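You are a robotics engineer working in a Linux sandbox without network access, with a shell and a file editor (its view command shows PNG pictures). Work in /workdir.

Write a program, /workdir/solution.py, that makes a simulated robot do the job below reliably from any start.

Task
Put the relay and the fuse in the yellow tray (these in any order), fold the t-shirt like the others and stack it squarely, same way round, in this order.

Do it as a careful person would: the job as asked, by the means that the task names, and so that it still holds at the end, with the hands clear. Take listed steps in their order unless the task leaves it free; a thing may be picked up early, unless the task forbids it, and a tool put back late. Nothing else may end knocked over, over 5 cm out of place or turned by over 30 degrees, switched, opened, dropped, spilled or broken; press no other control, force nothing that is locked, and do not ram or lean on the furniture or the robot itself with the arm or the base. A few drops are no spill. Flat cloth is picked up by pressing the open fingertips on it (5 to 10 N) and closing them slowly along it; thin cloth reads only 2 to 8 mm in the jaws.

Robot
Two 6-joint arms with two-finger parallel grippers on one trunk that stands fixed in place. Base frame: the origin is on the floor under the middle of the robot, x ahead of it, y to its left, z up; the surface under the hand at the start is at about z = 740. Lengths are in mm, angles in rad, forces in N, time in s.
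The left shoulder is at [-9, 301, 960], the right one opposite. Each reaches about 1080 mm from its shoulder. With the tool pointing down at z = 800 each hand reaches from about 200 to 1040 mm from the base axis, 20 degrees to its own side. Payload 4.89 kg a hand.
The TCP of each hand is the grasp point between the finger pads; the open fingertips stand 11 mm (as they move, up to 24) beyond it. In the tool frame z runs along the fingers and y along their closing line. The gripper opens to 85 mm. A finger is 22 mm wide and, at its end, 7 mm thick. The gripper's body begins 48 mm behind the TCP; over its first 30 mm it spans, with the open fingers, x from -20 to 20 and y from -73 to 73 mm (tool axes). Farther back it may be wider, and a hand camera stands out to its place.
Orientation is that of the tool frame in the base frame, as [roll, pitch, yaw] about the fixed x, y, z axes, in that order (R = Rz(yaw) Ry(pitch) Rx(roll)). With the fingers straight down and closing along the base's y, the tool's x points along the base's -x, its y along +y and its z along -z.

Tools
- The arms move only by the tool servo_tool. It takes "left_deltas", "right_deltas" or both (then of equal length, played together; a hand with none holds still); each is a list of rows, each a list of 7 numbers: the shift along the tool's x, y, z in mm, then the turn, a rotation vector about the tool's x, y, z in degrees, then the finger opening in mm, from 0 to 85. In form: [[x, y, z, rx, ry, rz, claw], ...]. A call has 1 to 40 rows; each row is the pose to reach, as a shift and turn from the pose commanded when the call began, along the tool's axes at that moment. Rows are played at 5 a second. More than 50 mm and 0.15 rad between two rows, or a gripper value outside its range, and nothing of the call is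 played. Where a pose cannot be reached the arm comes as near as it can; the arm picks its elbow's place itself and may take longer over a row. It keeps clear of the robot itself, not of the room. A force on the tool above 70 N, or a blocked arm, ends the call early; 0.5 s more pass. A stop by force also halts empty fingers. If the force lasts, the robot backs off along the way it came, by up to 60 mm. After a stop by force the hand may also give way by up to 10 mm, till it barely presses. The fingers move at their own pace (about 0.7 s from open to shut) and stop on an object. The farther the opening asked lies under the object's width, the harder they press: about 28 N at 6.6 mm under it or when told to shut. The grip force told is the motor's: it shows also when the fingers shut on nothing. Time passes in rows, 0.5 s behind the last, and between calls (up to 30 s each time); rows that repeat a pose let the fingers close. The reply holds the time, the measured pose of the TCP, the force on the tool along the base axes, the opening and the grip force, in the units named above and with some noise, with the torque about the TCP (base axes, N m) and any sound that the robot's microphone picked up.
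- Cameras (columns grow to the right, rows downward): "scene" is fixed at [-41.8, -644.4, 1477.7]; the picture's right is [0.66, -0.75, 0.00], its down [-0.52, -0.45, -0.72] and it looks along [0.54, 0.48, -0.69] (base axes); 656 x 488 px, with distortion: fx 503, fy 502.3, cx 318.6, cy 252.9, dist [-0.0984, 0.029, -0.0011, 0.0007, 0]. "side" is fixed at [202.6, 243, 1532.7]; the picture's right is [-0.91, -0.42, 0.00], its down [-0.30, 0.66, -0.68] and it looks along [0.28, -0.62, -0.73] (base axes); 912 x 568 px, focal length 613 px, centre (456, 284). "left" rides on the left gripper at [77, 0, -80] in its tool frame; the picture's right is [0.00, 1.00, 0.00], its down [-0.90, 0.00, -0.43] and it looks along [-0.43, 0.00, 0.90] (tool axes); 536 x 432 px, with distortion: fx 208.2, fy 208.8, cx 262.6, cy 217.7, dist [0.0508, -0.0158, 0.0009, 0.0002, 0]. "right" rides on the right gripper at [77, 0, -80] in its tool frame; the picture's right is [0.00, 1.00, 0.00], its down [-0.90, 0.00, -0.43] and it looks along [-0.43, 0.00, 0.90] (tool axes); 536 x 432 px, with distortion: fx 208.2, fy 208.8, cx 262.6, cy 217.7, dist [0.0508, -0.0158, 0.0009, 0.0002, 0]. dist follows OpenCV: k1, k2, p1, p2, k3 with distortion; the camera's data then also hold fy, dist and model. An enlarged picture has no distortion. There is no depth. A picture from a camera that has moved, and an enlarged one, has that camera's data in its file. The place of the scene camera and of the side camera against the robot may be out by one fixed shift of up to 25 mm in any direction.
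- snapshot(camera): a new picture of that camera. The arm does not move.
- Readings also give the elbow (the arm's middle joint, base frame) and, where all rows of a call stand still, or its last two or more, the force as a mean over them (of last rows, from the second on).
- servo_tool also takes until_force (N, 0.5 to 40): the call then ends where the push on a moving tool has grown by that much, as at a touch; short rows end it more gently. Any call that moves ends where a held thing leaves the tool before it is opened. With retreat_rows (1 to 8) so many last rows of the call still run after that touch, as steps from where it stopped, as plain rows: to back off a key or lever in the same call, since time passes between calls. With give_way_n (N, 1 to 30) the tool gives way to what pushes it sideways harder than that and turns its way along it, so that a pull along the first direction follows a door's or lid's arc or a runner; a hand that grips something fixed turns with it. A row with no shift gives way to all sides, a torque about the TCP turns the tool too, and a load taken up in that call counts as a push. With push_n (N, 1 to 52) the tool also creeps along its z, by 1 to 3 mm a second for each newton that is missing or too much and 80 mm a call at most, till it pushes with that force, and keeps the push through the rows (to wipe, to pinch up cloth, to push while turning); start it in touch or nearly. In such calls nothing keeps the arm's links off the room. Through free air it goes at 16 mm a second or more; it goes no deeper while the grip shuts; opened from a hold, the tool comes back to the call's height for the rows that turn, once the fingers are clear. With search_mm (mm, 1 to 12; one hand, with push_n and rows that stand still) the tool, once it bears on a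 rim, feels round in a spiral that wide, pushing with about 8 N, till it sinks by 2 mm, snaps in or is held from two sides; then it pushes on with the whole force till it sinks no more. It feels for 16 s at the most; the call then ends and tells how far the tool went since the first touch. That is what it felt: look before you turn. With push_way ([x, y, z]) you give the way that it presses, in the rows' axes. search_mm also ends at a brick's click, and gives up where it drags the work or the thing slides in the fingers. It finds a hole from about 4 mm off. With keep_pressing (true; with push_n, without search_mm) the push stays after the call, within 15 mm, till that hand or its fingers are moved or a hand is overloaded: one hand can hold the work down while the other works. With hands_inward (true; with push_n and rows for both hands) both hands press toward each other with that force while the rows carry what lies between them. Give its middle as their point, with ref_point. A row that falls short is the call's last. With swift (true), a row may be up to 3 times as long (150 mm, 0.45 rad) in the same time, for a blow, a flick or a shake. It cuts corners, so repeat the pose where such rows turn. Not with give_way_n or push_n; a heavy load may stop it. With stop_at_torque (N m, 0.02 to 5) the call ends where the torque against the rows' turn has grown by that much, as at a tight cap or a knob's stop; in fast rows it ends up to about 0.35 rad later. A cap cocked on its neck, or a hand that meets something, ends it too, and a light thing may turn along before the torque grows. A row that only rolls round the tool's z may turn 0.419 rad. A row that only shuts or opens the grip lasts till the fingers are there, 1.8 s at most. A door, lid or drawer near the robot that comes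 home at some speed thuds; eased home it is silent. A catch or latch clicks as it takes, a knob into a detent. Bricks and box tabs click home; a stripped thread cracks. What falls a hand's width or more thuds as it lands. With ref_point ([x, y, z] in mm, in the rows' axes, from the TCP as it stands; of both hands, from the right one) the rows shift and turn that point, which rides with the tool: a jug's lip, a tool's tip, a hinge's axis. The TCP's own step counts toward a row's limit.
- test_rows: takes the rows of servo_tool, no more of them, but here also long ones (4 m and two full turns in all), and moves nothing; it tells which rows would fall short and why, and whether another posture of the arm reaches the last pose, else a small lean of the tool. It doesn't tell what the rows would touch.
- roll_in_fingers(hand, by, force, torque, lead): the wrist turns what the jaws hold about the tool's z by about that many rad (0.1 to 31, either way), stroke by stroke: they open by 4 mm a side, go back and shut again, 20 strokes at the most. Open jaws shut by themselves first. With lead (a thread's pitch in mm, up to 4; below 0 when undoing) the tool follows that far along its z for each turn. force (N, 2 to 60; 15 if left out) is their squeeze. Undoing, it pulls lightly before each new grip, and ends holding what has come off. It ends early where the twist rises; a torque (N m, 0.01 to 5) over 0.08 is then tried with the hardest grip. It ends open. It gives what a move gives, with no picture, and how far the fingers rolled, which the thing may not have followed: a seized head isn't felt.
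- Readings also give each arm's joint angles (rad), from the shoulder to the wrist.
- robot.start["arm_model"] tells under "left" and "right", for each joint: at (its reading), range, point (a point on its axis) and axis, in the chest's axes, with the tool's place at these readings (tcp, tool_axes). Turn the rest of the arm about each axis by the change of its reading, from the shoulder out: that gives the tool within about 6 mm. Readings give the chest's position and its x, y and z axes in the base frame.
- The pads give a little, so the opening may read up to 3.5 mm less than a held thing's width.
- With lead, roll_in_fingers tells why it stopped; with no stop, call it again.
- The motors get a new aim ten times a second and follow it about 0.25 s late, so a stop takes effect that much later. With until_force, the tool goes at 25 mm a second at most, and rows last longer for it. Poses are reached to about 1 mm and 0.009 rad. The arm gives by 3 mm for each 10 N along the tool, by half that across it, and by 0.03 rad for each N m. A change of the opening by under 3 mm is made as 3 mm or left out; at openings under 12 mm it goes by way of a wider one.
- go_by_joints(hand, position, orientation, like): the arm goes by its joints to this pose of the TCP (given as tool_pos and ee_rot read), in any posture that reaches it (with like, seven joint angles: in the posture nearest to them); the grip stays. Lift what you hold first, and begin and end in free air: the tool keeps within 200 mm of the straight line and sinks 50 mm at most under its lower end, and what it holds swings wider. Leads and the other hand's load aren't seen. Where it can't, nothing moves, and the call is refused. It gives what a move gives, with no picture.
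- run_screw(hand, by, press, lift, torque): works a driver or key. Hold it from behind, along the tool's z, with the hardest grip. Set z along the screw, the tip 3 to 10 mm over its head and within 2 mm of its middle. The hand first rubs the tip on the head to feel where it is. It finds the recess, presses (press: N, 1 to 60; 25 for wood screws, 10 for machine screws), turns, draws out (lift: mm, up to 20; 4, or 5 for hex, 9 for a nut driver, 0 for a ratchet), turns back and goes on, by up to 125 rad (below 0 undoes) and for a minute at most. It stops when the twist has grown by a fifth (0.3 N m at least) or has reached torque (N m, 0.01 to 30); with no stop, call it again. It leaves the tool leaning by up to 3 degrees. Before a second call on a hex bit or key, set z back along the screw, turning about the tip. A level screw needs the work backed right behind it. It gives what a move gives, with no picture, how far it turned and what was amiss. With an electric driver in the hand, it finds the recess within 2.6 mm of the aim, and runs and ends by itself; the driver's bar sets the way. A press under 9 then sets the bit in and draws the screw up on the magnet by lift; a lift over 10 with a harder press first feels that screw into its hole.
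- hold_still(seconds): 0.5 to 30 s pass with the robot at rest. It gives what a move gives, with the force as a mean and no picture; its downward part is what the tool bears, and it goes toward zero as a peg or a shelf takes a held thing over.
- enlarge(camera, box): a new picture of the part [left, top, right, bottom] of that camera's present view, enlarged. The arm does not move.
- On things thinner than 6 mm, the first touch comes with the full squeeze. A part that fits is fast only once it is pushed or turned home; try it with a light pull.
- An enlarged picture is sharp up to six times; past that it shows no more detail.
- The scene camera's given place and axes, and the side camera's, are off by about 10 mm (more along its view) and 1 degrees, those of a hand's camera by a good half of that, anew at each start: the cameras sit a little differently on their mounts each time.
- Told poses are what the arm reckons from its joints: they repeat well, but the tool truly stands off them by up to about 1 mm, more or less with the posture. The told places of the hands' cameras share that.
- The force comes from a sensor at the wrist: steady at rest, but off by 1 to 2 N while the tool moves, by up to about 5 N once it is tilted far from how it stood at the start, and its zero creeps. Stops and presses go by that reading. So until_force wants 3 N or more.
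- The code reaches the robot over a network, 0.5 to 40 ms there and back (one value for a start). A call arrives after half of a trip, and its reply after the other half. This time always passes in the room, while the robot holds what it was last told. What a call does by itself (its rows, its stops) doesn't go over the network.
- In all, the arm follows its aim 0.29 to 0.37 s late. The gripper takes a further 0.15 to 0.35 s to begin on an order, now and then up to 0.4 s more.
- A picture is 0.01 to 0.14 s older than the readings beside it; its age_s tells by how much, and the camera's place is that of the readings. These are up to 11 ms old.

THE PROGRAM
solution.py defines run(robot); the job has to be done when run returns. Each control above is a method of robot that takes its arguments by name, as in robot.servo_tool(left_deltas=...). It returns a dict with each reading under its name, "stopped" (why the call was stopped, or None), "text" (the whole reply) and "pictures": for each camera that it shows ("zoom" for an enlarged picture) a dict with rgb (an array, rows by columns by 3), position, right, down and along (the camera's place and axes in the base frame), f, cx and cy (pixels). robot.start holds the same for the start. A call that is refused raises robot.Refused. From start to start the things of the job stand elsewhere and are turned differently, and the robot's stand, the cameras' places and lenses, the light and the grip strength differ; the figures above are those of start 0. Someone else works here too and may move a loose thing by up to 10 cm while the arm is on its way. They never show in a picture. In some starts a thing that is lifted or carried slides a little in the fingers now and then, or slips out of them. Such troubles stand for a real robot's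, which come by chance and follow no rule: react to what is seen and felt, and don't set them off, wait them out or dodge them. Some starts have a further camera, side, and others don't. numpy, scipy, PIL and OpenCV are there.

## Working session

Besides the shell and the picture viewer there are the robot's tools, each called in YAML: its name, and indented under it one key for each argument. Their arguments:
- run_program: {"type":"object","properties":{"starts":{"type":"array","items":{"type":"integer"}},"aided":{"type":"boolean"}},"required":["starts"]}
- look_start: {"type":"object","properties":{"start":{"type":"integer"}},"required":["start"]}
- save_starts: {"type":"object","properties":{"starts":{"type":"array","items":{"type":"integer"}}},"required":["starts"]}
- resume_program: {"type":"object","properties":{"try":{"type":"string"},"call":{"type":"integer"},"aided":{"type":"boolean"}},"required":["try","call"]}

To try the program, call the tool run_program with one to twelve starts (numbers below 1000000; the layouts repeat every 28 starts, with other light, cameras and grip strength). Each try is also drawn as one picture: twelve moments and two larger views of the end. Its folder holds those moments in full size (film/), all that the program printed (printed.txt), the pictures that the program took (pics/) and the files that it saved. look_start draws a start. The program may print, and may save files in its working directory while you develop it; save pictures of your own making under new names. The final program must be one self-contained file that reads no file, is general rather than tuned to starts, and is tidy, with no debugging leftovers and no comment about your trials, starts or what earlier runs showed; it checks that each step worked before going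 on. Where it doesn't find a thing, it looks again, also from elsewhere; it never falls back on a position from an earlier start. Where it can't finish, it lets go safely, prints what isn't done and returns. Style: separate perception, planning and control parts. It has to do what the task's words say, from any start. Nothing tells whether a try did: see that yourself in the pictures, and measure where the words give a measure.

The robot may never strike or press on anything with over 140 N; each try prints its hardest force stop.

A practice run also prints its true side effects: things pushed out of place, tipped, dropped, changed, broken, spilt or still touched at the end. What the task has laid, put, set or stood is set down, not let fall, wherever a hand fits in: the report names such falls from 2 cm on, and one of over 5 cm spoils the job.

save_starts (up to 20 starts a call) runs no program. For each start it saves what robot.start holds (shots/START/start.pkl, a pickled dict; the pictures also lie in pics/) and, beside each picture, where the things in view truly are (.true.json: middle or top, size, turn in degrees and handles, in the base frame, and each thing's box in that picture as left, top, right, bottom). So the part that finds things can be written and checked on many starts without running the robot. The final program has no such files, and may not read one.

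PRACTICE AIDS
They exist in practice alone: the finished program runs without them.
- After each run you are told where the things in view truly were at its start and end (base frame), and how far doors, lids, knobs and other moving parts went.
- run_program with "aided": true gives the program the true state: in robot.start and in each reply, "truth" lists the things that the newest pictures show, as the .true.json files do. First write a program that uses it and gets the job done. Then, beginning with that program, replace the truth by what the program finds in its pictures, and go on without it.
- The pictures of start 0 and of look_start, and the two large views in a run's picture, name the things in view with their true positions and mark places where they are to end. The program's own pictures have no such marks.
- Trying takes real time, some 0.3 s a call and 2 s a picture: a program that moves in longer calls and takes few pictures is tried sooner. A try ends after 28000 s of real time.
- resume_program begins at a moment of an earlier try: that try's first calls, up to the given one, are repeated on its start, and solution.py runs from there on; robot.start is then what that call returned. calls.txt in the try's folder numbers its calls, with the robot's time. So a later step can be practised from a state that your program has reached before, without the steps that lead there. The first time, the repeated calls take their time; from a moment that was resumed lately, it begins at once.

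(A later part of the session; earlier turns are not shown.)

```bash
cd /workdir; ls; wc -l src/*.py; cat mk.sh
```

```text
dev
mk.sh
pics
runs
shots
sim
solution.py
src
src_v1
src_v2
src_v3
src_v4
start0
view
    56 src/a_head.py
   161 src/b2_cloth.py
   276 src/b_see.py
   166 src/c_kin.py
   202 src/d2_plan.py
   135 src/d_plan.py
   111 src/e_ctl.py
   284 src/f_job.py
   415 src/g_shirt.py
   179 src/x5.py
   201 src/x6.py
    34 src/y1.py
     2 src/z0.py
   112 src/z1.py
    35 src/z2.py
     1 src/z_lanes.py
  2370 total
#!/bin/bash
cd /workdir/src; cat a_head.py b_see.py b2_cloth.py c_kin.py d_plan.py d2_plan.py e_ctl.py f_job.py g_shirt.py z0.py z_lanes.py z1.py > ../solution.py
```

```bash
cd /workdir; cat src/a_head.py src/b_see.py
```

```text
"""Puts the relay and the fuse in the tray, then folds the T-shirt and stacks it on the pile."""
import itertools
from collections import namedtuple
from contextlib import suppress
from functools import partial

import cv2
import numpy as np
from scipy import ndimage
from scipy.optimize import minimize
from scipy.spatial.transform import Rotation

# Lengths are in mm, angles in degrees, forces in N, all in the base frame.
TABLE = 740.0
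PILE_TOP = TABLE + 39
PACKET = (372.0, 286.0)
HANDS = ('left', 'right')
SIDE = {'left': 1, 'right': -1}
OTHER = {'left': 'right', 'right': 'left'}
UP = np.array([0.0, 0.0, 1.0])
norm = np.linalg.norm


class Trouble(Exception):
    """A step did not work out."""


def vec(*values):
    return np.array(values, float)


def unit(v):
    return v / np.maximum(norm(v, axis=-1, keepdims=True), 1e-9)


def way(angle):
    """Level unit vector at an angle from the x axis."""
    return vec(np.cos(np.radians(angle)), np.sin(np.radians(angle)))


def angle_of(v):
    return np.degrees(np.arctan2(v[..., 1], v[..., 0]))


def wrap(angle, period=360.0):
    return (angle + period / 2) % period - period / 2


def across(v):
    """A level vector turned a quarter turn to the left."""
    return vec(-v[1], v[0])


def at(xy, z):
    return vec(xy[0], xy[1], z)



# ======================================================================================
# Perception: pictures and things
# ======================================================================================
UNKNOWN, MAT, CLOTH, YELLOW, RED, PALE = range(6)
MAT_COLOUR = vec(110, 145, 185)
# Outline of an open fingertip in its hand's camera (across and down, per unit of depth), and its depth.
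FINGER = np.array([[0.496, 0.251], [0.46, 0.203], [0.39, 0.203], [0.363, 0.316], [0.37, 0.357], [0.415, 0.459]])
FINGER_DEPTH = 112.0


def sample(image, u, v, mode=cv2.INTER_LINEAR):
    """The image at the given columns and rows, in an array of any shape."""
    flat = np.zeros((2, -(-u.size // 1024) * 1024), np.float32)
    flat[:, :u.size] = u.ravel(), v.ravel()
    values = cv2.remap(image, flat[0].reshape(-1, 1024), flat[1].reshape(-1, 1024), mode)
    return values.reshape(flat.shape[1], -1)[:u.size].reshape(u.shape + image.shape[2:])


def along_outline(corners, step, closed=True):
    """Evenly spaced points on a polygon, with the normals that point to the right of its course."""
    points, normals = [], []
    for a, b in zip(corners, np.roll(corners, -1, 0) if closed else corners[1:]):
        count = max(1, int(round(norm(b - a) / step)))
        points.append(a + np.outer((np.arange(count) + 0.5) / count, b - a))
        normals.append(np.tile(-across(unit(b - a)), (count, 1)))
    return np.vstack(points), np.vstack(normals)


def polish(cost, guess, steps):
    """The nearest minimum of a cost."""
    simplex = guess + np.vstack([0 * steps, np.diag(steps)])
    return minimize(cost, guess, method='Nelder-Mead', options=dict(initial_simplex=simplex, xatol=0.2, fatol=1e-3)).x


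def disc(radius):
    return cv2.getStructuringElement(cv2.MORPH_ELLIPSE, (2 * int(radius) + 1,) * 2)


def grown(mask, radius):
    return (cv2.dilate if radius > 0 else cv2.erode)(mask.astype(np.uint8), disc(abs(radius))) > 0


def blobs(mask, least):
    """The connected parts of a mask that have at least so many pixels, largest first."""
    count, labels, stats, _ = cv2.connectedComponentsWithStats(mask.astype(np.uint8))
    order = sorted(range(1, count), key=lambda i: -stats[i, cv2.CC_STAT_AREA])
    return [labels == i for i in order if stats[i, cv2.CC_STAT_AREA] >= least]


class View:
    """One picture: where its pixels look and what kind of surface each shows."""

    def __init__(self, picture, mount=(0.0, 0.0, 0.0, 0.0)):
        self.axes = np.array([picture[k] for k in ('right', 'down', 'along')], float)
        self.position = vec(*picture['position']) + vec(*mount[:3]) @ self.axes
        self.axes = Rotation.from_rotvec([0, 0, -mount[3]]).as_matrix() @ self.axes
        self.lens = np.array([[picture['f'], 0, picture['cx']],
                              [0, picture.get('fy', picture['f']), picture['cy']], [0, 0, 1]])
        self.dist = vec(*picture.get('dist', np.zeros(5)))
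        rgb = cv2.GaussianBlur(np.asarray(picture['rgb'], np.float32), (0, 0), 0.6)
        blue = (rgb[..., 2] > 1.15 * rgb[..., 0]) & (rgb[..., 2] > 70)
        self.rgb = rgb * (MAT_COLOUR / np.median(rgb[blue], 0) if blue.mean() > 0.03 else np.ones(3)).astype('f4')
        hue, sat, self.value = cv2.split(cv2.cvtColor(self.rgb / 255, cv2.COLOR_RGB2HSV))
        hue, lit = (hue + 90) % 360 - 90, self.value > 0.2
        self.kind = np.select([(hue > 190) & (hue < 235) & (sat > 0.24) & (self.value > 0.3),
                               (hue > 9) & (hue < np.where(sat > 0.56, 30, 26)) & (sat > 0.42) & lit,
                               (hue > 40) & (hue < 70) & (sat > np.where(self.value > 0.95, 0.36, 0.5)) & lit,
                               (hue > -30) & (hue < 5) & (sat > 0.38) & lit,
                               (sat <= 0.24) & (self.value > 0.55)], [MAT, CLOTH, YELLOW, RED, PALE]).astype(np.uint8)

    def pixels(self, x, y):
        k1, k2, p1, p2, k3 = self.dist.tolist()
        r2 = np.minimum(x * x + y * y, 4.0)
        bulge = 1 + r2 * (k1 + r2 * (k2 + r2 * k3))
        return ((x * bulge + 2 * p1 * x * y + p2 * (r2 + 2 * x * x)) * self.lens[0, 0] + self.lens[0, 2],
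                (y * bulge + 2 * p2 * x * y + p1 * (r2 + 2 * y * y)) * self.lens[1, 1] + self.lens[1, 2])

    def project(self, xy, z):
        local = (xy - self.position[:2]) @ self.axes[:, :2].T + np.multiply.outer(z - self.position[2], self.axes[:, 2])
        depth = np.maximum(local[..., 2], 1e-3)
        return self.pixels(np.clip(local[..., 0] / depth, -9, 9), np.clip(local[..., 1] / depth, -9, 9))

    def kinds(self, xy, z):
        return sample(self.kind, *self.project(xy, z), cv2.INTER_NEAREST)

    def shade(self, xy, z):
        return np.log(sample(self.rgb[..., 1], *self.project(xy, z)) + 5)

    def shows(self, xy, z):
        return sample(np.ones_like(self.kind), *self.project(xy, z), cv2.INTER_NEAREST) > 0

    def rays(self, mask):
        pixels = np.argwhere(mask)[:, None, ::-1].astype(np.float64)
        flat = cv2.undistortPoints(np.ascontiguousarray(pixels), self.lens, self.dist)[:, 0]
        return np.c_[flat, np.ones(len(flat))] @ self.axes

    def on_level(self, mask, z):
        """Where the marked pixels meet a level plane."""
        rays = self.rays(mask)
        return self.position[:2] + rays[:, :2] * (z - self.position[2]) / np.minimum(rays[:, 2:], -0.05)

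    def mount_error(self):
        """Shift and roll of a hand's camera, from where its open fingertips show; None if unclear."""
        steps = np.arange(-0.11, 0.11, 0.002)
        shifts = np.stack(np.meshgrid(steps, steps), -1).reshape(-1, 1, 2)
        found = []
        for side in (-1, 1):
            points, normals = (a * (side, 1) for a in along_outline(FINGER, 0.012, closed=False))
            dark, light = (sample(self.value, *self.pixels(*np.moveaxis(points + shifts + s * normals, -1, 0)))
                           for s in (0.008, -0.008))
            score = np.tanh((light - dark) / 0.2).mean(1) - 0.5 * dark.mean(1)
            if score.max() < 0.45:
                return None
            found.append(shifts[score > score.max() - 0.02].mean((0, 1)))
        middle, spread = (found[0] + found[1]) / 2, (found[1] - found[0]) / 0.8
        shift = FINGER_DEPTH * vec(-middle[0] - 0.28 * spread[1], 0.28 * spread[0] - middle[1], spread[0])
        return np.r_[shift, -spread[1]]


class Patch(namedtuple('Patch', 'centre angle length width')):
    """A rectangle on the table; its length runs along its angle."""

    def local(self, xy):
        return (xy - self.centre) @ np.array([way(self.angle), way(self.angle + 90)]).T

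    def point(self, ahead, left):
        return self.centre + ahead * way(self.angle) + left * way(self.angle + 90)

    def points(self, local):
        return self.centre + local @ np.array([way(self.angle), way(self.angle + 90)])

    def outside(self, xy):
        """How far points lie outside of it; negative inside."""
        return (abs(self.local(xy)) - vec(self.length, self.width) / 2).max(-1)

    def nearest(self, xy, margin):
        """The nearest point that lies inside by a margin."""
        half = vec(self.length, self.width) / 2 - margin
        return self.point(*np.clip(self.local(xy), -half, half))

    def corners(self):
        return np.array([self.point(a * self.length / 2, b * self.width / 2)
                         for a, b in ((1, -1), (1, 1), (-1, 1), (-1, -1))])

    @staticmethod
    def around(points):
        centre, (a, b), angle = cv2.minAreaRect(points.astype(np.float32))
        return Patch(vec(*centre), wrap(angle + 90 * (b > a), 180), max(a, b), min(a, b))


class Chart:
    """A level grid over a part of the table."""

    def __init__(self, low, high, step):
        self.low, self.step = vec(*low), step
        self.xy = np.stack(np.meshgrid(*(np.arange(a, b, step) for a, b in zip(low, high)), indexing='ij'), -1)

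    def read(self, image, xy, mode=cv2.INTER_NEAREST):
        cells = (xy - self.low) / self.step
        return sample(image, cells[..., 1], cells[..., 0], mode)

    @classmethod
    def over(cls, patch, margin, step):
        return cls(patch.corners().min(0) - margin, patch.corners().max(0) + margin, step)

    def outline(self, mask):
        """The outer border of a mask, counter-clockwise."""
        found = cv2.findContours(mask.astype(np.uint8), cv2.RETR_EXTERNAL, cv2.CHAIN_APPROX_NONE)[0]
        return self.low + self.step * max(found, key=len)[:, 0, ::-1]


def find_mat(views):
    """The blue mat, whose edges run along the base's axes."""
    chart = Chart((0, -1700), (1600, 1100), 5.0)
    parts = blobs(grown(grown(np.any([v.kinds(chart.xy, TABLE) == MAT for v in views], 0), -2), 5), 6000)
    if not parts:
        return None
    rows, columns = (np.flatnonzero(n > 0.25 * n.max())[[0, -1]] for n in (parts[0].sum(1), parts[0].sum(0)))
    low, high = chart.xy[rows[0] + 3, columns[0] + 3], chart.xy[rows[1] - 3, columns[1] - 3]
    return Patch((low + high) / 2, 0.0, *(high - low))


def find_tray(views, mat):
    """The tray's rim, from the view that shows it best."""
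    found = []
    for view in views:
        for part in blobs(view.kind == YELLOW, 300)[:3]:
            rim = Patch.around(view.on_level(part, TABLE + 27))
            cut = part[[0, -1]].any() or part[:, [0, -1]].any()
            if not cut and mat.outside(rim.centre) < 120 and 145 < rim.length < 215 and 110 < rim.width < 175:
                found.append((norm(view.position[:2] - rim.centre), rim))
    return min(found, key=lambda f: f[0])[1] if found else None


def find_parts(view, name, mat):
    """All that may be the relay or the fuse, as (flaw, outline), best first."""
    kind, ground = view.kind, np.isin(view.kind, (MAT, YELLOW))
    redness = (view.rgb[..., 0] - view.rgb[..., 1]) / (view.rgb.sum(-1) + 30)
    enclosed = grown(grown(ground, 22), -23)
    seeds = [kind == RED, np.isin(kind, (RED, CLOTH))] if name == 'relay' else [grown(grown((kind == PALE) & enclosed, -1), 1)]
    seeds.append(grown(grown(~ground & enclosed, -2), 2))
    found = []
    for part in (p for mask in seeds for p in blobs(grown(grown(mask, 2), -2), 14)[:40]):
        if part.sum() > 9000 or part[[0, -1]].any() or part[:, [0, -1]].any():
            continue
        hull = cv2.convexHull(np.ascontiguousarray(np.argwhere(part)[:, ::-1]).astype(np.int32))
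        part = cv2.fillConvexPoly(np.zeros(kind.shape, np.uint8), hull, 1) > 0
        points = view.on_level(part, TABLE + (19 if name == 'relay' else 23))
        box = Patch.around(points)._replace(centre=points.mean(0))
        if mat.outside(box.centre) > 60 or not (13 < box.width < 55 and box.length < 95):
            continue
        near = grown(part, 2 + 0.12 * np.sqrt(part.sum()))
        ring = near & ~grown(part, 1)
        grey = (kind == UNKNOWN) & (view.value < 0.38) & (abs(redness) < 0.03)
        red = (redness[part] > 0.08).mean()
        flaw = 3 * grey[near].mean() + 0.5 * (1 - ground[ring].mean()) + (kind[ring] == CLOTH).mean()
        if name == 'relay':
            flaw += abs(box.width - 30) / 25 + 4 * max(0, 0.4 - red) + 0.5 * ((kind[part] == PALE).mean() < 0.02)
        else:
            flaw += abs(box.width - 23) / 20 + 4 * red + 2 * max(0, 0.5 - (kind[part] == PALE).mean())
            flaw += 6 * np.isin(kind[grown(part, 2)], (RED, CLOTH)).mean()
        if flaw < 0.75:
            found.append((flaw + norm(box.centre - view.position[:2]) / 2000, box))
    return sorted(found, key=lambda f: f[0])


def find_pile(views, mat, guess=None, level=PILE_TOP):
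    """The folded shirts: the rectangle that has cloth inside and none around it. It points the way of the guess."""
    chart = Chart.over(guess or mat, 170, 3.0)
    kinds = [v.kinds(chart.xy, level) for v in views]
    bare = np.any([k == MAT for k in kinds], 0)
    cloth = np.any([k == CLOTH for k in kinds], 0) & ~bare
    bare |= ~cloth & np.any([v.shows(chart.xy, level) for v in views], 0)
    depth = ndimage.distance_transform_edt(grown(grown(cloth, 2), -2)) * chart.step
    if guess:
        depth *= norm(chart.xy - guess.centre, axis=-1) < 160
    if depth.max() < 0.4 * PACKET[1]:
        return None
    field = cv2.GaussianBlur(cloth.astype('f4') - bare, (0, 0), 2.0)

    def misfit(p):
        points, normals = along_outline(Patch(p[:2], p[2], *PACKET).corners(), 12.0)
        return sum((chart.read(field, points + d * normals, cv2.INTER_LINEAR)
                    - chart.read(field, points - d * normals, cv2.INTER_LINEAR)).mean() for d in (7, 14, 28)) / 6

    seeds = chart.xy[depth > 0.85 * depth.max()]
    tries = [np.r_[xy, a] for xy in seeds[::len(seeds) // 25 + 1] for a in range(-90, 90, 10)]
    best = min((polish(misfit, p, vec(10, 10, 3)) for p in sorted(tries, key=misfit)[:4]), key=misfit)
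    ahead = guess.angle if guess else 0.0
    return Patch(best[:2], ahead + wrap(best[2] - ahead, 180), *PACKET) if misfit(best) < -0.5 else None


def collar_first(view, pile):
    """The pile, pointing to the end at which its collar shows."""
    def pattern(sense):
        shade = view.shade(pile.points(Chart((60, -80), (150, 80), 2.0).xy * (sense, 1)), PILE_TOP)
        return np.percentile(cv2.GaussianBlur(shade, (0, 0), 8) - cv2.GaussianBlur(shade, (0, 0), 1.5), 95)

    return pile if 1.3 * pattern(1) > pattern(-1) else pile._replace(angle=wrap(pile.angle + 180))


class Floor(Chart):
    """How much room each spot of the table has to the things that stand on the mat, and to the wall."""

    def __init__(self, views, mat):
        half = vec(mat.length, mat.width) / 2
        super().__init__(mat.centre - half - 400, mat.centre + half + 400, 4.0)
        free = np.any([np.isin(v.kinds(self.xy, TABLE), (MAT, CLOTH)) for v in views], 0)
        seen = np.any([v.shows(self.xy, TABLE) for v in views], 0)
        taken = grown(grown(seen & ~free & (mat.outside(self.xy) < -20), -4), 4)
        self.room = ndimage.distance_transform_edt(~taken & (self.xy[..., 0] < mat.centre[0] + half[0])).astype('f4') * self.step

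    def __call__(self, xy):
        return self.read(self.room, xy)
```

```bash
cd /workdir; cat src/b2_cloth.py src/c_kin.py
```

```text
# ======================================================================================
# Perception: the loose shirt
# ======================================================================================
# A place on the flat shirt is (distance down from the top of the collar, distance from the middle).
LENGTH, HALF_WIDTH = 660.0, 238.0
SLEEVE = np.array([(285.0, 250), (297, 286), (171, 371), (60, 215)])
FLANK = np.array([(340.0, HALF_WIDTH), (295, HALF_WIDTH)])
CORNER = np.array([(170.0, 170), (0, 0), (170, -170)])


def neckline(depth, half=85.0, count=9):
    b = np.linspace(half, -half, count)
    return np.c_[depth * (1 - (b / half) ** 2) ** 0.65, b]


COLLAR = np.vstack([SLEEVE[-1:], neckline(22), SLEEVE[-1:] * (1, -1)])


class Sheet(Chart):
    """Where the loose shirt lies on the mat, seen from above. What the pile hides is unknown."""

    def __init__(self, views, mat, pile, level=TABLE + 5):
        half = vec(mat.length, mat.width) / 2 + 30
        super().__init__(mat.centre - half, mat.centre + half, 3.0)
        cloth, bare = np.zeros((2,) + self.xy.shape[:2], bool)
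        for view in views:
            kind, clear = view.kinds(self.xy, level), mat.outside(self.xy) < 8
            for z in (TABLE, TABLE + 20, PILE_TOP) if pile else ():
                share = (z - level) / (view.position[2] - level)
                clear &= pile.outside(self.xy + share * (view.position[:2] - self.xy)) > 17
            cloth |= clear & (kind == CLOTH)
            bare |= clear & np.isin(kind, (MAT, YELLOW))
        parts = blobs(grown(grown(cloth & ~bare, -2), 2), 300)
        if not parts:
            raise Trouble('the shirt is not to be seen')
        self.mask = ndimage.binary_fill_holes(parts[0])
        self.points = self.xy[self.mask]
        self.area = len(self.points) * self.step ** 2
        self.field = cv2.GaussianBlur(self.mask.astype('f4') - (bare & ~self.mask), (0, 0), 1.7)

    def tip(self, reach, depth=42.0):
        """A spot just inside the cloth where a measure (one value for each point) is greatest, and the way in."""
        end = self.points[np.argmax(reach)]
        inward = unit(self.points[norm(self.points - end, axis=1) < depth].mean(0) - end)
        return end + depth / 2 * inward, inward

    def edge(self, xy, direction, reach=330.0):
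        """Where a line from a point first meets the cloth."""
        line = xy + np.outer(np.arange(0, reach, 1.5), direction)
        inside = self.read(self.mask.astype('f4'), line, cv2.INTER_LINEAR) > 0.5
        if not inside.any():
            raise Trouble('the shirt does not lie where it was laid')
        return line[np.argmax(inside)]

    def agreement(self, chain, frames):
        """How well a piece of outline follows the cloth's edge, for each frame (x, y, angle); 1 is best."""
        points, normals = (a @ (1, 1j) for a in along_outline(chain, 12.0, closed=False))
        origins, turns = (frames[:, :2] @ (1, 1j))[:, None], np.exp(1j * np.radians(frames[:, 2:]))
        inner, outer = (origins + turns * (points + s * normals) for s in (-8, 8))
        inner, outer = (self.read(self.field, np.stack([z.real, z.imag], -1), cv2.INTER_LINEAR) for z in (inner, outer))
        return (inner - outer).sum(1) / (0.6 + 0.7 * (abs(inner) + abs(outer) > 0.3) * 2).sum(1)


def best_frame(fit, tries, count):
    """The best fit and its frame, polished from so many of the best tries (x, y, angle) that lie apart."""
    tries, found = tries[np.argsort(-fit(tries))], []
    while len(found) < count and len(tries):
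        best = polish(lambda p: -fit(p[None])[0], tries[0], vec(8, 8, 3))
        found.append((fit(best[None])[0], Patch(best[:2], best[2], 0, 0)))
        tries = tries[norm(tries[:, :2] - tries[0, :2], axis=1) > 70]
    return max(found, key=lambda f: f[0])


def find_collar(sheet):
    """The fit and the frame, pointing left or right, in which the shoulders and a sleeve follow the cloth's edge."""
    def fit(frames):
        sleeves = [sheet.agreement(chain, frames) for chain in (SLEEVE, SLEEVE[::-1] * (1, -1))]
        return 0.45 * sheet.agreement(COLLAR, frames) + 0.25 * sheet.agreement(COLLAR[1:-1], frames) \
            + 0.3 * np.max(sleeves, 0)

    border, angles = sheet.outline(sheet.mask)[::3], np.r_[-150:-41:6, 42:151:6]
    return best_frame(fit, np.vstack([np.c_[border - 22 * way(a), np.full(len(border), a)] for a in angles]), 3)


def refit_collar(sheet, guess, reach):
    """The fit and the frame, near a guess, in which the shoulders and the near side follow the cloth's edge."""
    def fit(frames):
        return sum(w * sheet.agreement(chain, frames) for w, chain in (
            (0.55, COLLAR), (0.3, COLLAR[1:-1]), (0.05, SLEEVE), (0.1, FLANK)))

    steps = np.arange(-reach, reach + 1, 10.0)
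    return best_frame(fit, np.array([np.r_[guess.point(a, b), guess.angle + turn]
                                     for a in steps for b in steps for turn in range(-15, 16, 5)]), 1)


def find_hem_corner(sheet):
    """The fit and the place of a square corner with long edges on the cloth's far side; left is better than right."""
    middle = sheet.points.mean(0)

    def fit(frames):
        return sheet.agreement(CORNER, frames) + (frames[:, 1] - middle[1]) / 8000

    border = sheet.outline(sheet.mask)[::2]
    border = border[border[:, 0] > middle[0]]
    value, frame = best_frame(fit, np.vstack([np.c_[border, np.full(len(border), a)] for a in range(100, 261, 6)]), 2)
    return value, frame.centre


def neckline_strength(view, frame, level):
    """How clearly a line runs across the cloth where the front's neckline would be."""
    offsets = np.arange(-30.0, 45.0, 1.5)
    curve = neckline(85, count=41)[6:-6]
    normals = unit(np.gradient(curve, axis=0)) @ np.array([[0, 1], [-1, 0]])
    best = 0.0
    for shift in (-12, -6, 0, 6, 12):
        shade = view.shade(frame.points(curve[:, None] + (0, shift) + offsets[:, None] * normals[:, None]), level)
        ridge = ndimage.gaussian_filter1d(shade, 4.0, axis=1) - ndimage.gaussian_filter1d(shade, 1.0, axis=1)
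        best = max(best, np.percentile(ndimage.maximum_filter1d(ridge, 3, axis=1), 30, axis=0)[8:-8].max())
    return best


def creased(view, frame, level, depth):
    """The share of the chest in which creases or edges show, darker by so much than the cloth beside them."""
    local = Chart((0, -150), (PACKET[0], 150), 2.0).xy
    shade = cv2.GaussianBlur(view.shade(frame.points(local), level), (0, 0), sigmaX=1.8, sigmaY=1.2)
    chest = (abs(local - (195, 0)) < (150, 122)).all(-1) & (norm(local / (128, 112), axis=-1) > 1)
    return (cv2.morphologyEx(shade, cv2.MORPH_BLACKHAT, disc(6))[chest] > depth).mean()


def lengths(sheet, frame, sides):
    """How far the cloth reaches from the collar, along lines at these distances from the middle."""
    return vec(*(frame.local(sheet.edge(frame.point(LENGTH + 90, b), -way(frame.angle), 650))[0] for b in sides))


def widths(sheet, frame, a):
    """Where the cloth's near and far edges lie, so far down from the collar."""
    return vec(*(frame.local(sheet.edge(frame.point(a, 380 * s), -s * way(frame.angle + 90), 380))[1] for s in (1, -1)))


def far_side(sheet, frame, flat):
    """The spots by which to lift the shirt's far side: at its shoulder and toward its hem; None if they don't show."""
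    local, inward = frame.local(sheet.points), way(frame.angle + 90)
    shoulder = frame.point(80, -190)
    low, _ = sheet.tip(np.where(local[:, 0] > 440, local @ (1, -0.7), -np.inf), 50)
    try:
        shift = norm(sheet.edge(shoulder, inward, 70) - shoulder)
        if flat and frame.local(low)[0] > 590:
            low = sheet.edge(frame.point(580, -330), inward) + 22 * inward
    except Trouble:
        return None
    shoulder = shoulder + (shift + 15) * inward * (shift > 1)
    return [shoulder, low] if (440 if flat else 470) < norm(low - shoulder) < 640 else None


def overhangs(sheet, pile):
    """How far cloth stands out over each of the pile's edges: collar end, left, other end, right."""
    local = pile.local(sheet.points)
    local = local[pile.outside(sheet.points) < 200]
    return np.r_[local.max(0), -local.min(0)] - np.tile(PACKET, 2) / 2

# ======================================================================================
# Planning: arm geometry and paths
# ======================================================================================
# A hand's pose is [x, y, z, yaw, lean x, lean y, gap]. At yaw 0 the fingers close along y; the
# lean is the level direction in which the fingers point, scaled by their angle from straight down.
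YAW, LEAN, GAP = 3, slice(4, 6), 6
FINGERS_DOWN = np.diag([-1.0, 1.0, -1.0])


def pose(xy, z, yaw, gap, lean=(0.0, 0.0)):
    return vec(xy[0], xy[1], z, yaw, lean[0], lean[1], gap)


def shifted(p, dz=0.0, gap=None, xy=None):
    q = p.copy()
    q[2] += dz
    if gap is not None:
        q[GAP] = gap
    if xy is not None:
        q[:2] = xy
    return q


def lean_rotation(lean):
    return Rotation.from_rotvec(np.c_[lean[:, 1], -lean[:, 0], np.zeros(len(lean))], degrees=True)


def tool_axes(poses):
    spin = Rotation.from_rotvec(np.outer(poses[:, YAW], UP), degrees=True)
    return (lean_rotation(poses[:, LEAN]) * spin).as_matrix() @ FINGERS_DOWN


def fingertip(gap):
    """How far the fingertips stand beyond the TCP."""
    return 24.0 - 13.0 * (gap / 85.0) ** 2


class Arm:
    """Closed-form geometry of one arm."""
    UPPER, FORE, OFFSET, WRIST, HAND = 425.0, 392.0, 134.0, 100.0, 242.0
    NEAREST, FARTHEST, SPIN = 245.0, 797.0, 163.0
    RADII = vec(62, 60, 45, 44, 44, 44, 22, 16, 16)

    def __init__(self, name, start):
        self.name, self.side = name, SIDE[name]
        self.base = vec(*start['chest position']) + start['arm_model'][name]['point'][0]

    def heading(self, point):
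        d = point[..., :2] - self.base[:2]
        return angle_of(d) + self.side * np.degrees(np.arcsin(np.minimum(1, self.OFFSET / norm(d, axis=-1))))

    def wrist(self, points, pointing):
        """The wrist's two joints, the arm's level direction and the link between the joints."""
        outer = points - self.HAND * pointing
        a = np.radians(self.heading(outer))
        ahead = np.stack([np.cos(a), np.sin(a), 0 * a], -1)
        link = unit(np.cross(pointing, np.cross(UP, ahead)))
        return outer - self.WRIST * link, outer, ahead, link

    def stretch(self, points, lean):
        """Distance from the shoulder to the wrist."""
        tilt = np.radians(norm(lean, axis=-1, keepdims=True))
        pointing = np.concatenate([unit(lean) * np.sin(tilt), -np.cos(tilt)], -1)
        inner, _, ahead, _ = self.wrist(points, pointing)
        d = inner - self.base
        out = (d * ahead).sum(-1)
        return np.where((out < 120) & (d[..., 2] < 350), out, np.hypot(out, d[..., 2]))

    def leaned(self, poses):
        """The poses with as much more lean along the arm as it takes to reach them."""
        extra = np.arange(-50.0, 101.0, 2.0)
        a = np.radians(self.heading(poses))
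        ahead = np.c_[np.cos(a), np.sin(a)]
        leans = poses[:, None, LEAN] + extra[:, None] * ahead[:, None]
        length = self.stretch(poses[:, None, :3], leans)
        miss = np.maximum(np.maximum(length - self.FARTHEST, self.NEAREST - length) - 0.01, 0)
        out = poses.copy()
        out[:, LEAN] = leans[np.arange(len(poses)), np.argmin(10 * miss + abs(extra), 1)]
        return out

    def shape(self, poses):
        """Room left to the arm's limits at each pose, and its links as line segments."""
        axes, p = tool_axes(poses), poses[:, :3]
        x, y, z = axes[..., 0], axes[..., 1], axes[..., 2]
        inner, outer, ahead, link = self.wrist(p, z)
        out, rise = ((inner - self.base) * ahead).sum(1), inner[:, 2] - self.base[2]
        length = np.hypot(out, rise)
        bend = np.clip((self.UPPER ** 2 + length ** 2 - self.FORE ** 2) / (2 * self.UPPER * length), -1, 1)
        lift = (np.arctan2(rise, out) + np.arccos(bend))[:, None]
        elbow = self.base + self.UPPER * (np.cos(lift) * ahead + np.sin(lift) * UP)
        inward = -self.side * np.cross(UP, ahead)
        spin = np.degrees(np.arctan2(-(y * link).sum(1), -(x * link).sum(1)))
        turned = poses[:, YAW] - angle_of(ahead)
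        spin = turned + wrap(spin - turned)
        back = elbow + 138 * inward
        trunk = np.maximum(self.side * back[:, 1] - 170, back[:, 0] - 60)
        room = np.min([self.FARTHEST + 8 - length, length - self.NEAREST + 30, 3 * (self.SPIN - abs(spin)), trunk], 0)
        half = poses[:, GAP, None]
        links = [(self.base + 138 * inward, back), (back, elbow), (elbow, inner - 127 * inward),
                 (inner - 165 * inward, inner - 30 * inward), (inner - 30 * link, outer - 30 * link),
                 (outer - 25 * z, p - 85 * z), (p + 77 * x - 12 * y - 90 * z, p + 77 * x + 12 * y - 90 * z)]
        links += [(p + s * (0.3 * half + 30) * y - 45 * z, p + s * (half / 2 + 2) * y + 6 * z) for s in (1, -1)]
        return room, np.stack([np.stack(ends, 1) for ends in links], 1)

    def pose_of(self, position, axes, gap):
        pointing = axes[:, 2]
        lean = unit(pointing[:2]) * np.degrees(np.arctan2(norm(pointing[:2]), -pointing[2]))
        level = lean_rotation(lean[None]).as_matrix()[0].T @ axes @ FINGERS_DOWN
        heading = self.heading(position - self.HAND * pointing)
        return pose(position, position[2], heading + wrap(angle_of(level[:, 0]) - heading), gap, lean)


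def link_distance(first, second):
    """Least gap between the links of two arms, pose by pose."""
    a, b = first[:, :, None], second[:, None]
    u, v, w = a[..., 1, :] - a[..., 0, :], b[..., 1, :] - b[..., 0, :], a[..., 0, :] - b[..., 0, :]
    uu, uv, vv, uw, vw = ((i * j).sum(-1) for i, j in ((u, u), (u, v), (v, v), (u, w), (v, w)))
    s = np.clip((uv * vw - vv * uw) / (uu * vv - uv * uv + 1e-6), 0, 1)
    t = np.clip((uv * s + vw) / vv, 0, 1)
    s = np.clip((uv * t - uw) / uu, 0, 1)
    gaps = norm(w + s[..., None] * u - t[..., None] * v, axis=-1) - Arm.RADII[:, None] - Arm.RADII
    return gaps.min((1, 2))


def wall_room(links, wall):
    """Room between an arm and the wall behind the table, pose by pose."""
    return wall - 10 - (links[..., 0].max(2) + Arm.RADII).max(1)


def own_room(arm, poses, wall):
    """Room to an arm's limits, to the table and to the wall, pose by pose; and the arm's links."""
    room, links = arm.shape(poses)
    low = (links[:, 2:7, :, 2].min(2) - Arm.RADII[2:7]).min(1) - TABLE - 22
    return np.min([room + 40 * (room > 0), 3 * low, 2 * wall_room(links, wall)], 0), links


def spare_room(arms, paths, wall):
    """Least room to any limit or to the other arm along paths of equal length; below 0 is no good."""
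    (room_l, links_l), (room_r, links_r) = (own_room(arms[h], paths[h], wall) for h in HANDS)
    return min(room_l.min(), room_r.min(), link_distance(links_l, links_r).min() - 25)


def densify(arms, waypoints, step=12.0):
    """Closely spaced, reachable poses through waypoints that both hands pass together."""
    count = max(len(w) for w in waypoints.values())
    full = {h: np.array(list(w) + [w[-1]] * (count - len(w))) for h, w in waypoints.items()}
    scale = vec(1, 1, 1, 4, 4, 4, 0.3)
    lengths = np.max([norm(np.diff(w, axis=0) * scale, axis=1) for w in full.values()], 0)
    marks = [i + np.arange(n) / n for i, n in enumerate(np.maximum(1, np.ceil(lengths / step)).astype(int))]
    marks = np.concatenate(marks + [[count - 1]])
    return {h: arms[h].leaned(np.stack([np.interp(marks, np.arange(count), c) for c in w.T], 1))
            for h, w in full.items()}


def timed(paths, speed, turn_rate=95.0, ramp=0.5):
    """Poses a fifth of a second apart along dense paths, easing in and out."""
    spans = np.max([np.maximum(norm(np.diff(p[:, :3], axis=0), axis=1) / speed,
                               norm(np.diff(p[:, 3:6], axis=0), axis=1) / turn_rate) for p in paths.values()], 0)
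    clock = np.r_[0, np.cumsum(np.maximum(spans, 1e-4))]
    count = max(1, int(np.ceil((clock[-1] + min(ramp, clock[-1])) / 0.2)))
    middles = (np.arange(count) + 0.5) * 0.2
    pace = np.minimum(1, np.minimum(middles, middles[::-1]) / ramp)
    marks = np.cumsum(pace) / pace.sum() * clock[-1]
    return {h: np.stack([np.interp(marks, clock, c) for c in p.T], 1) for h, p in paths.items()}
```

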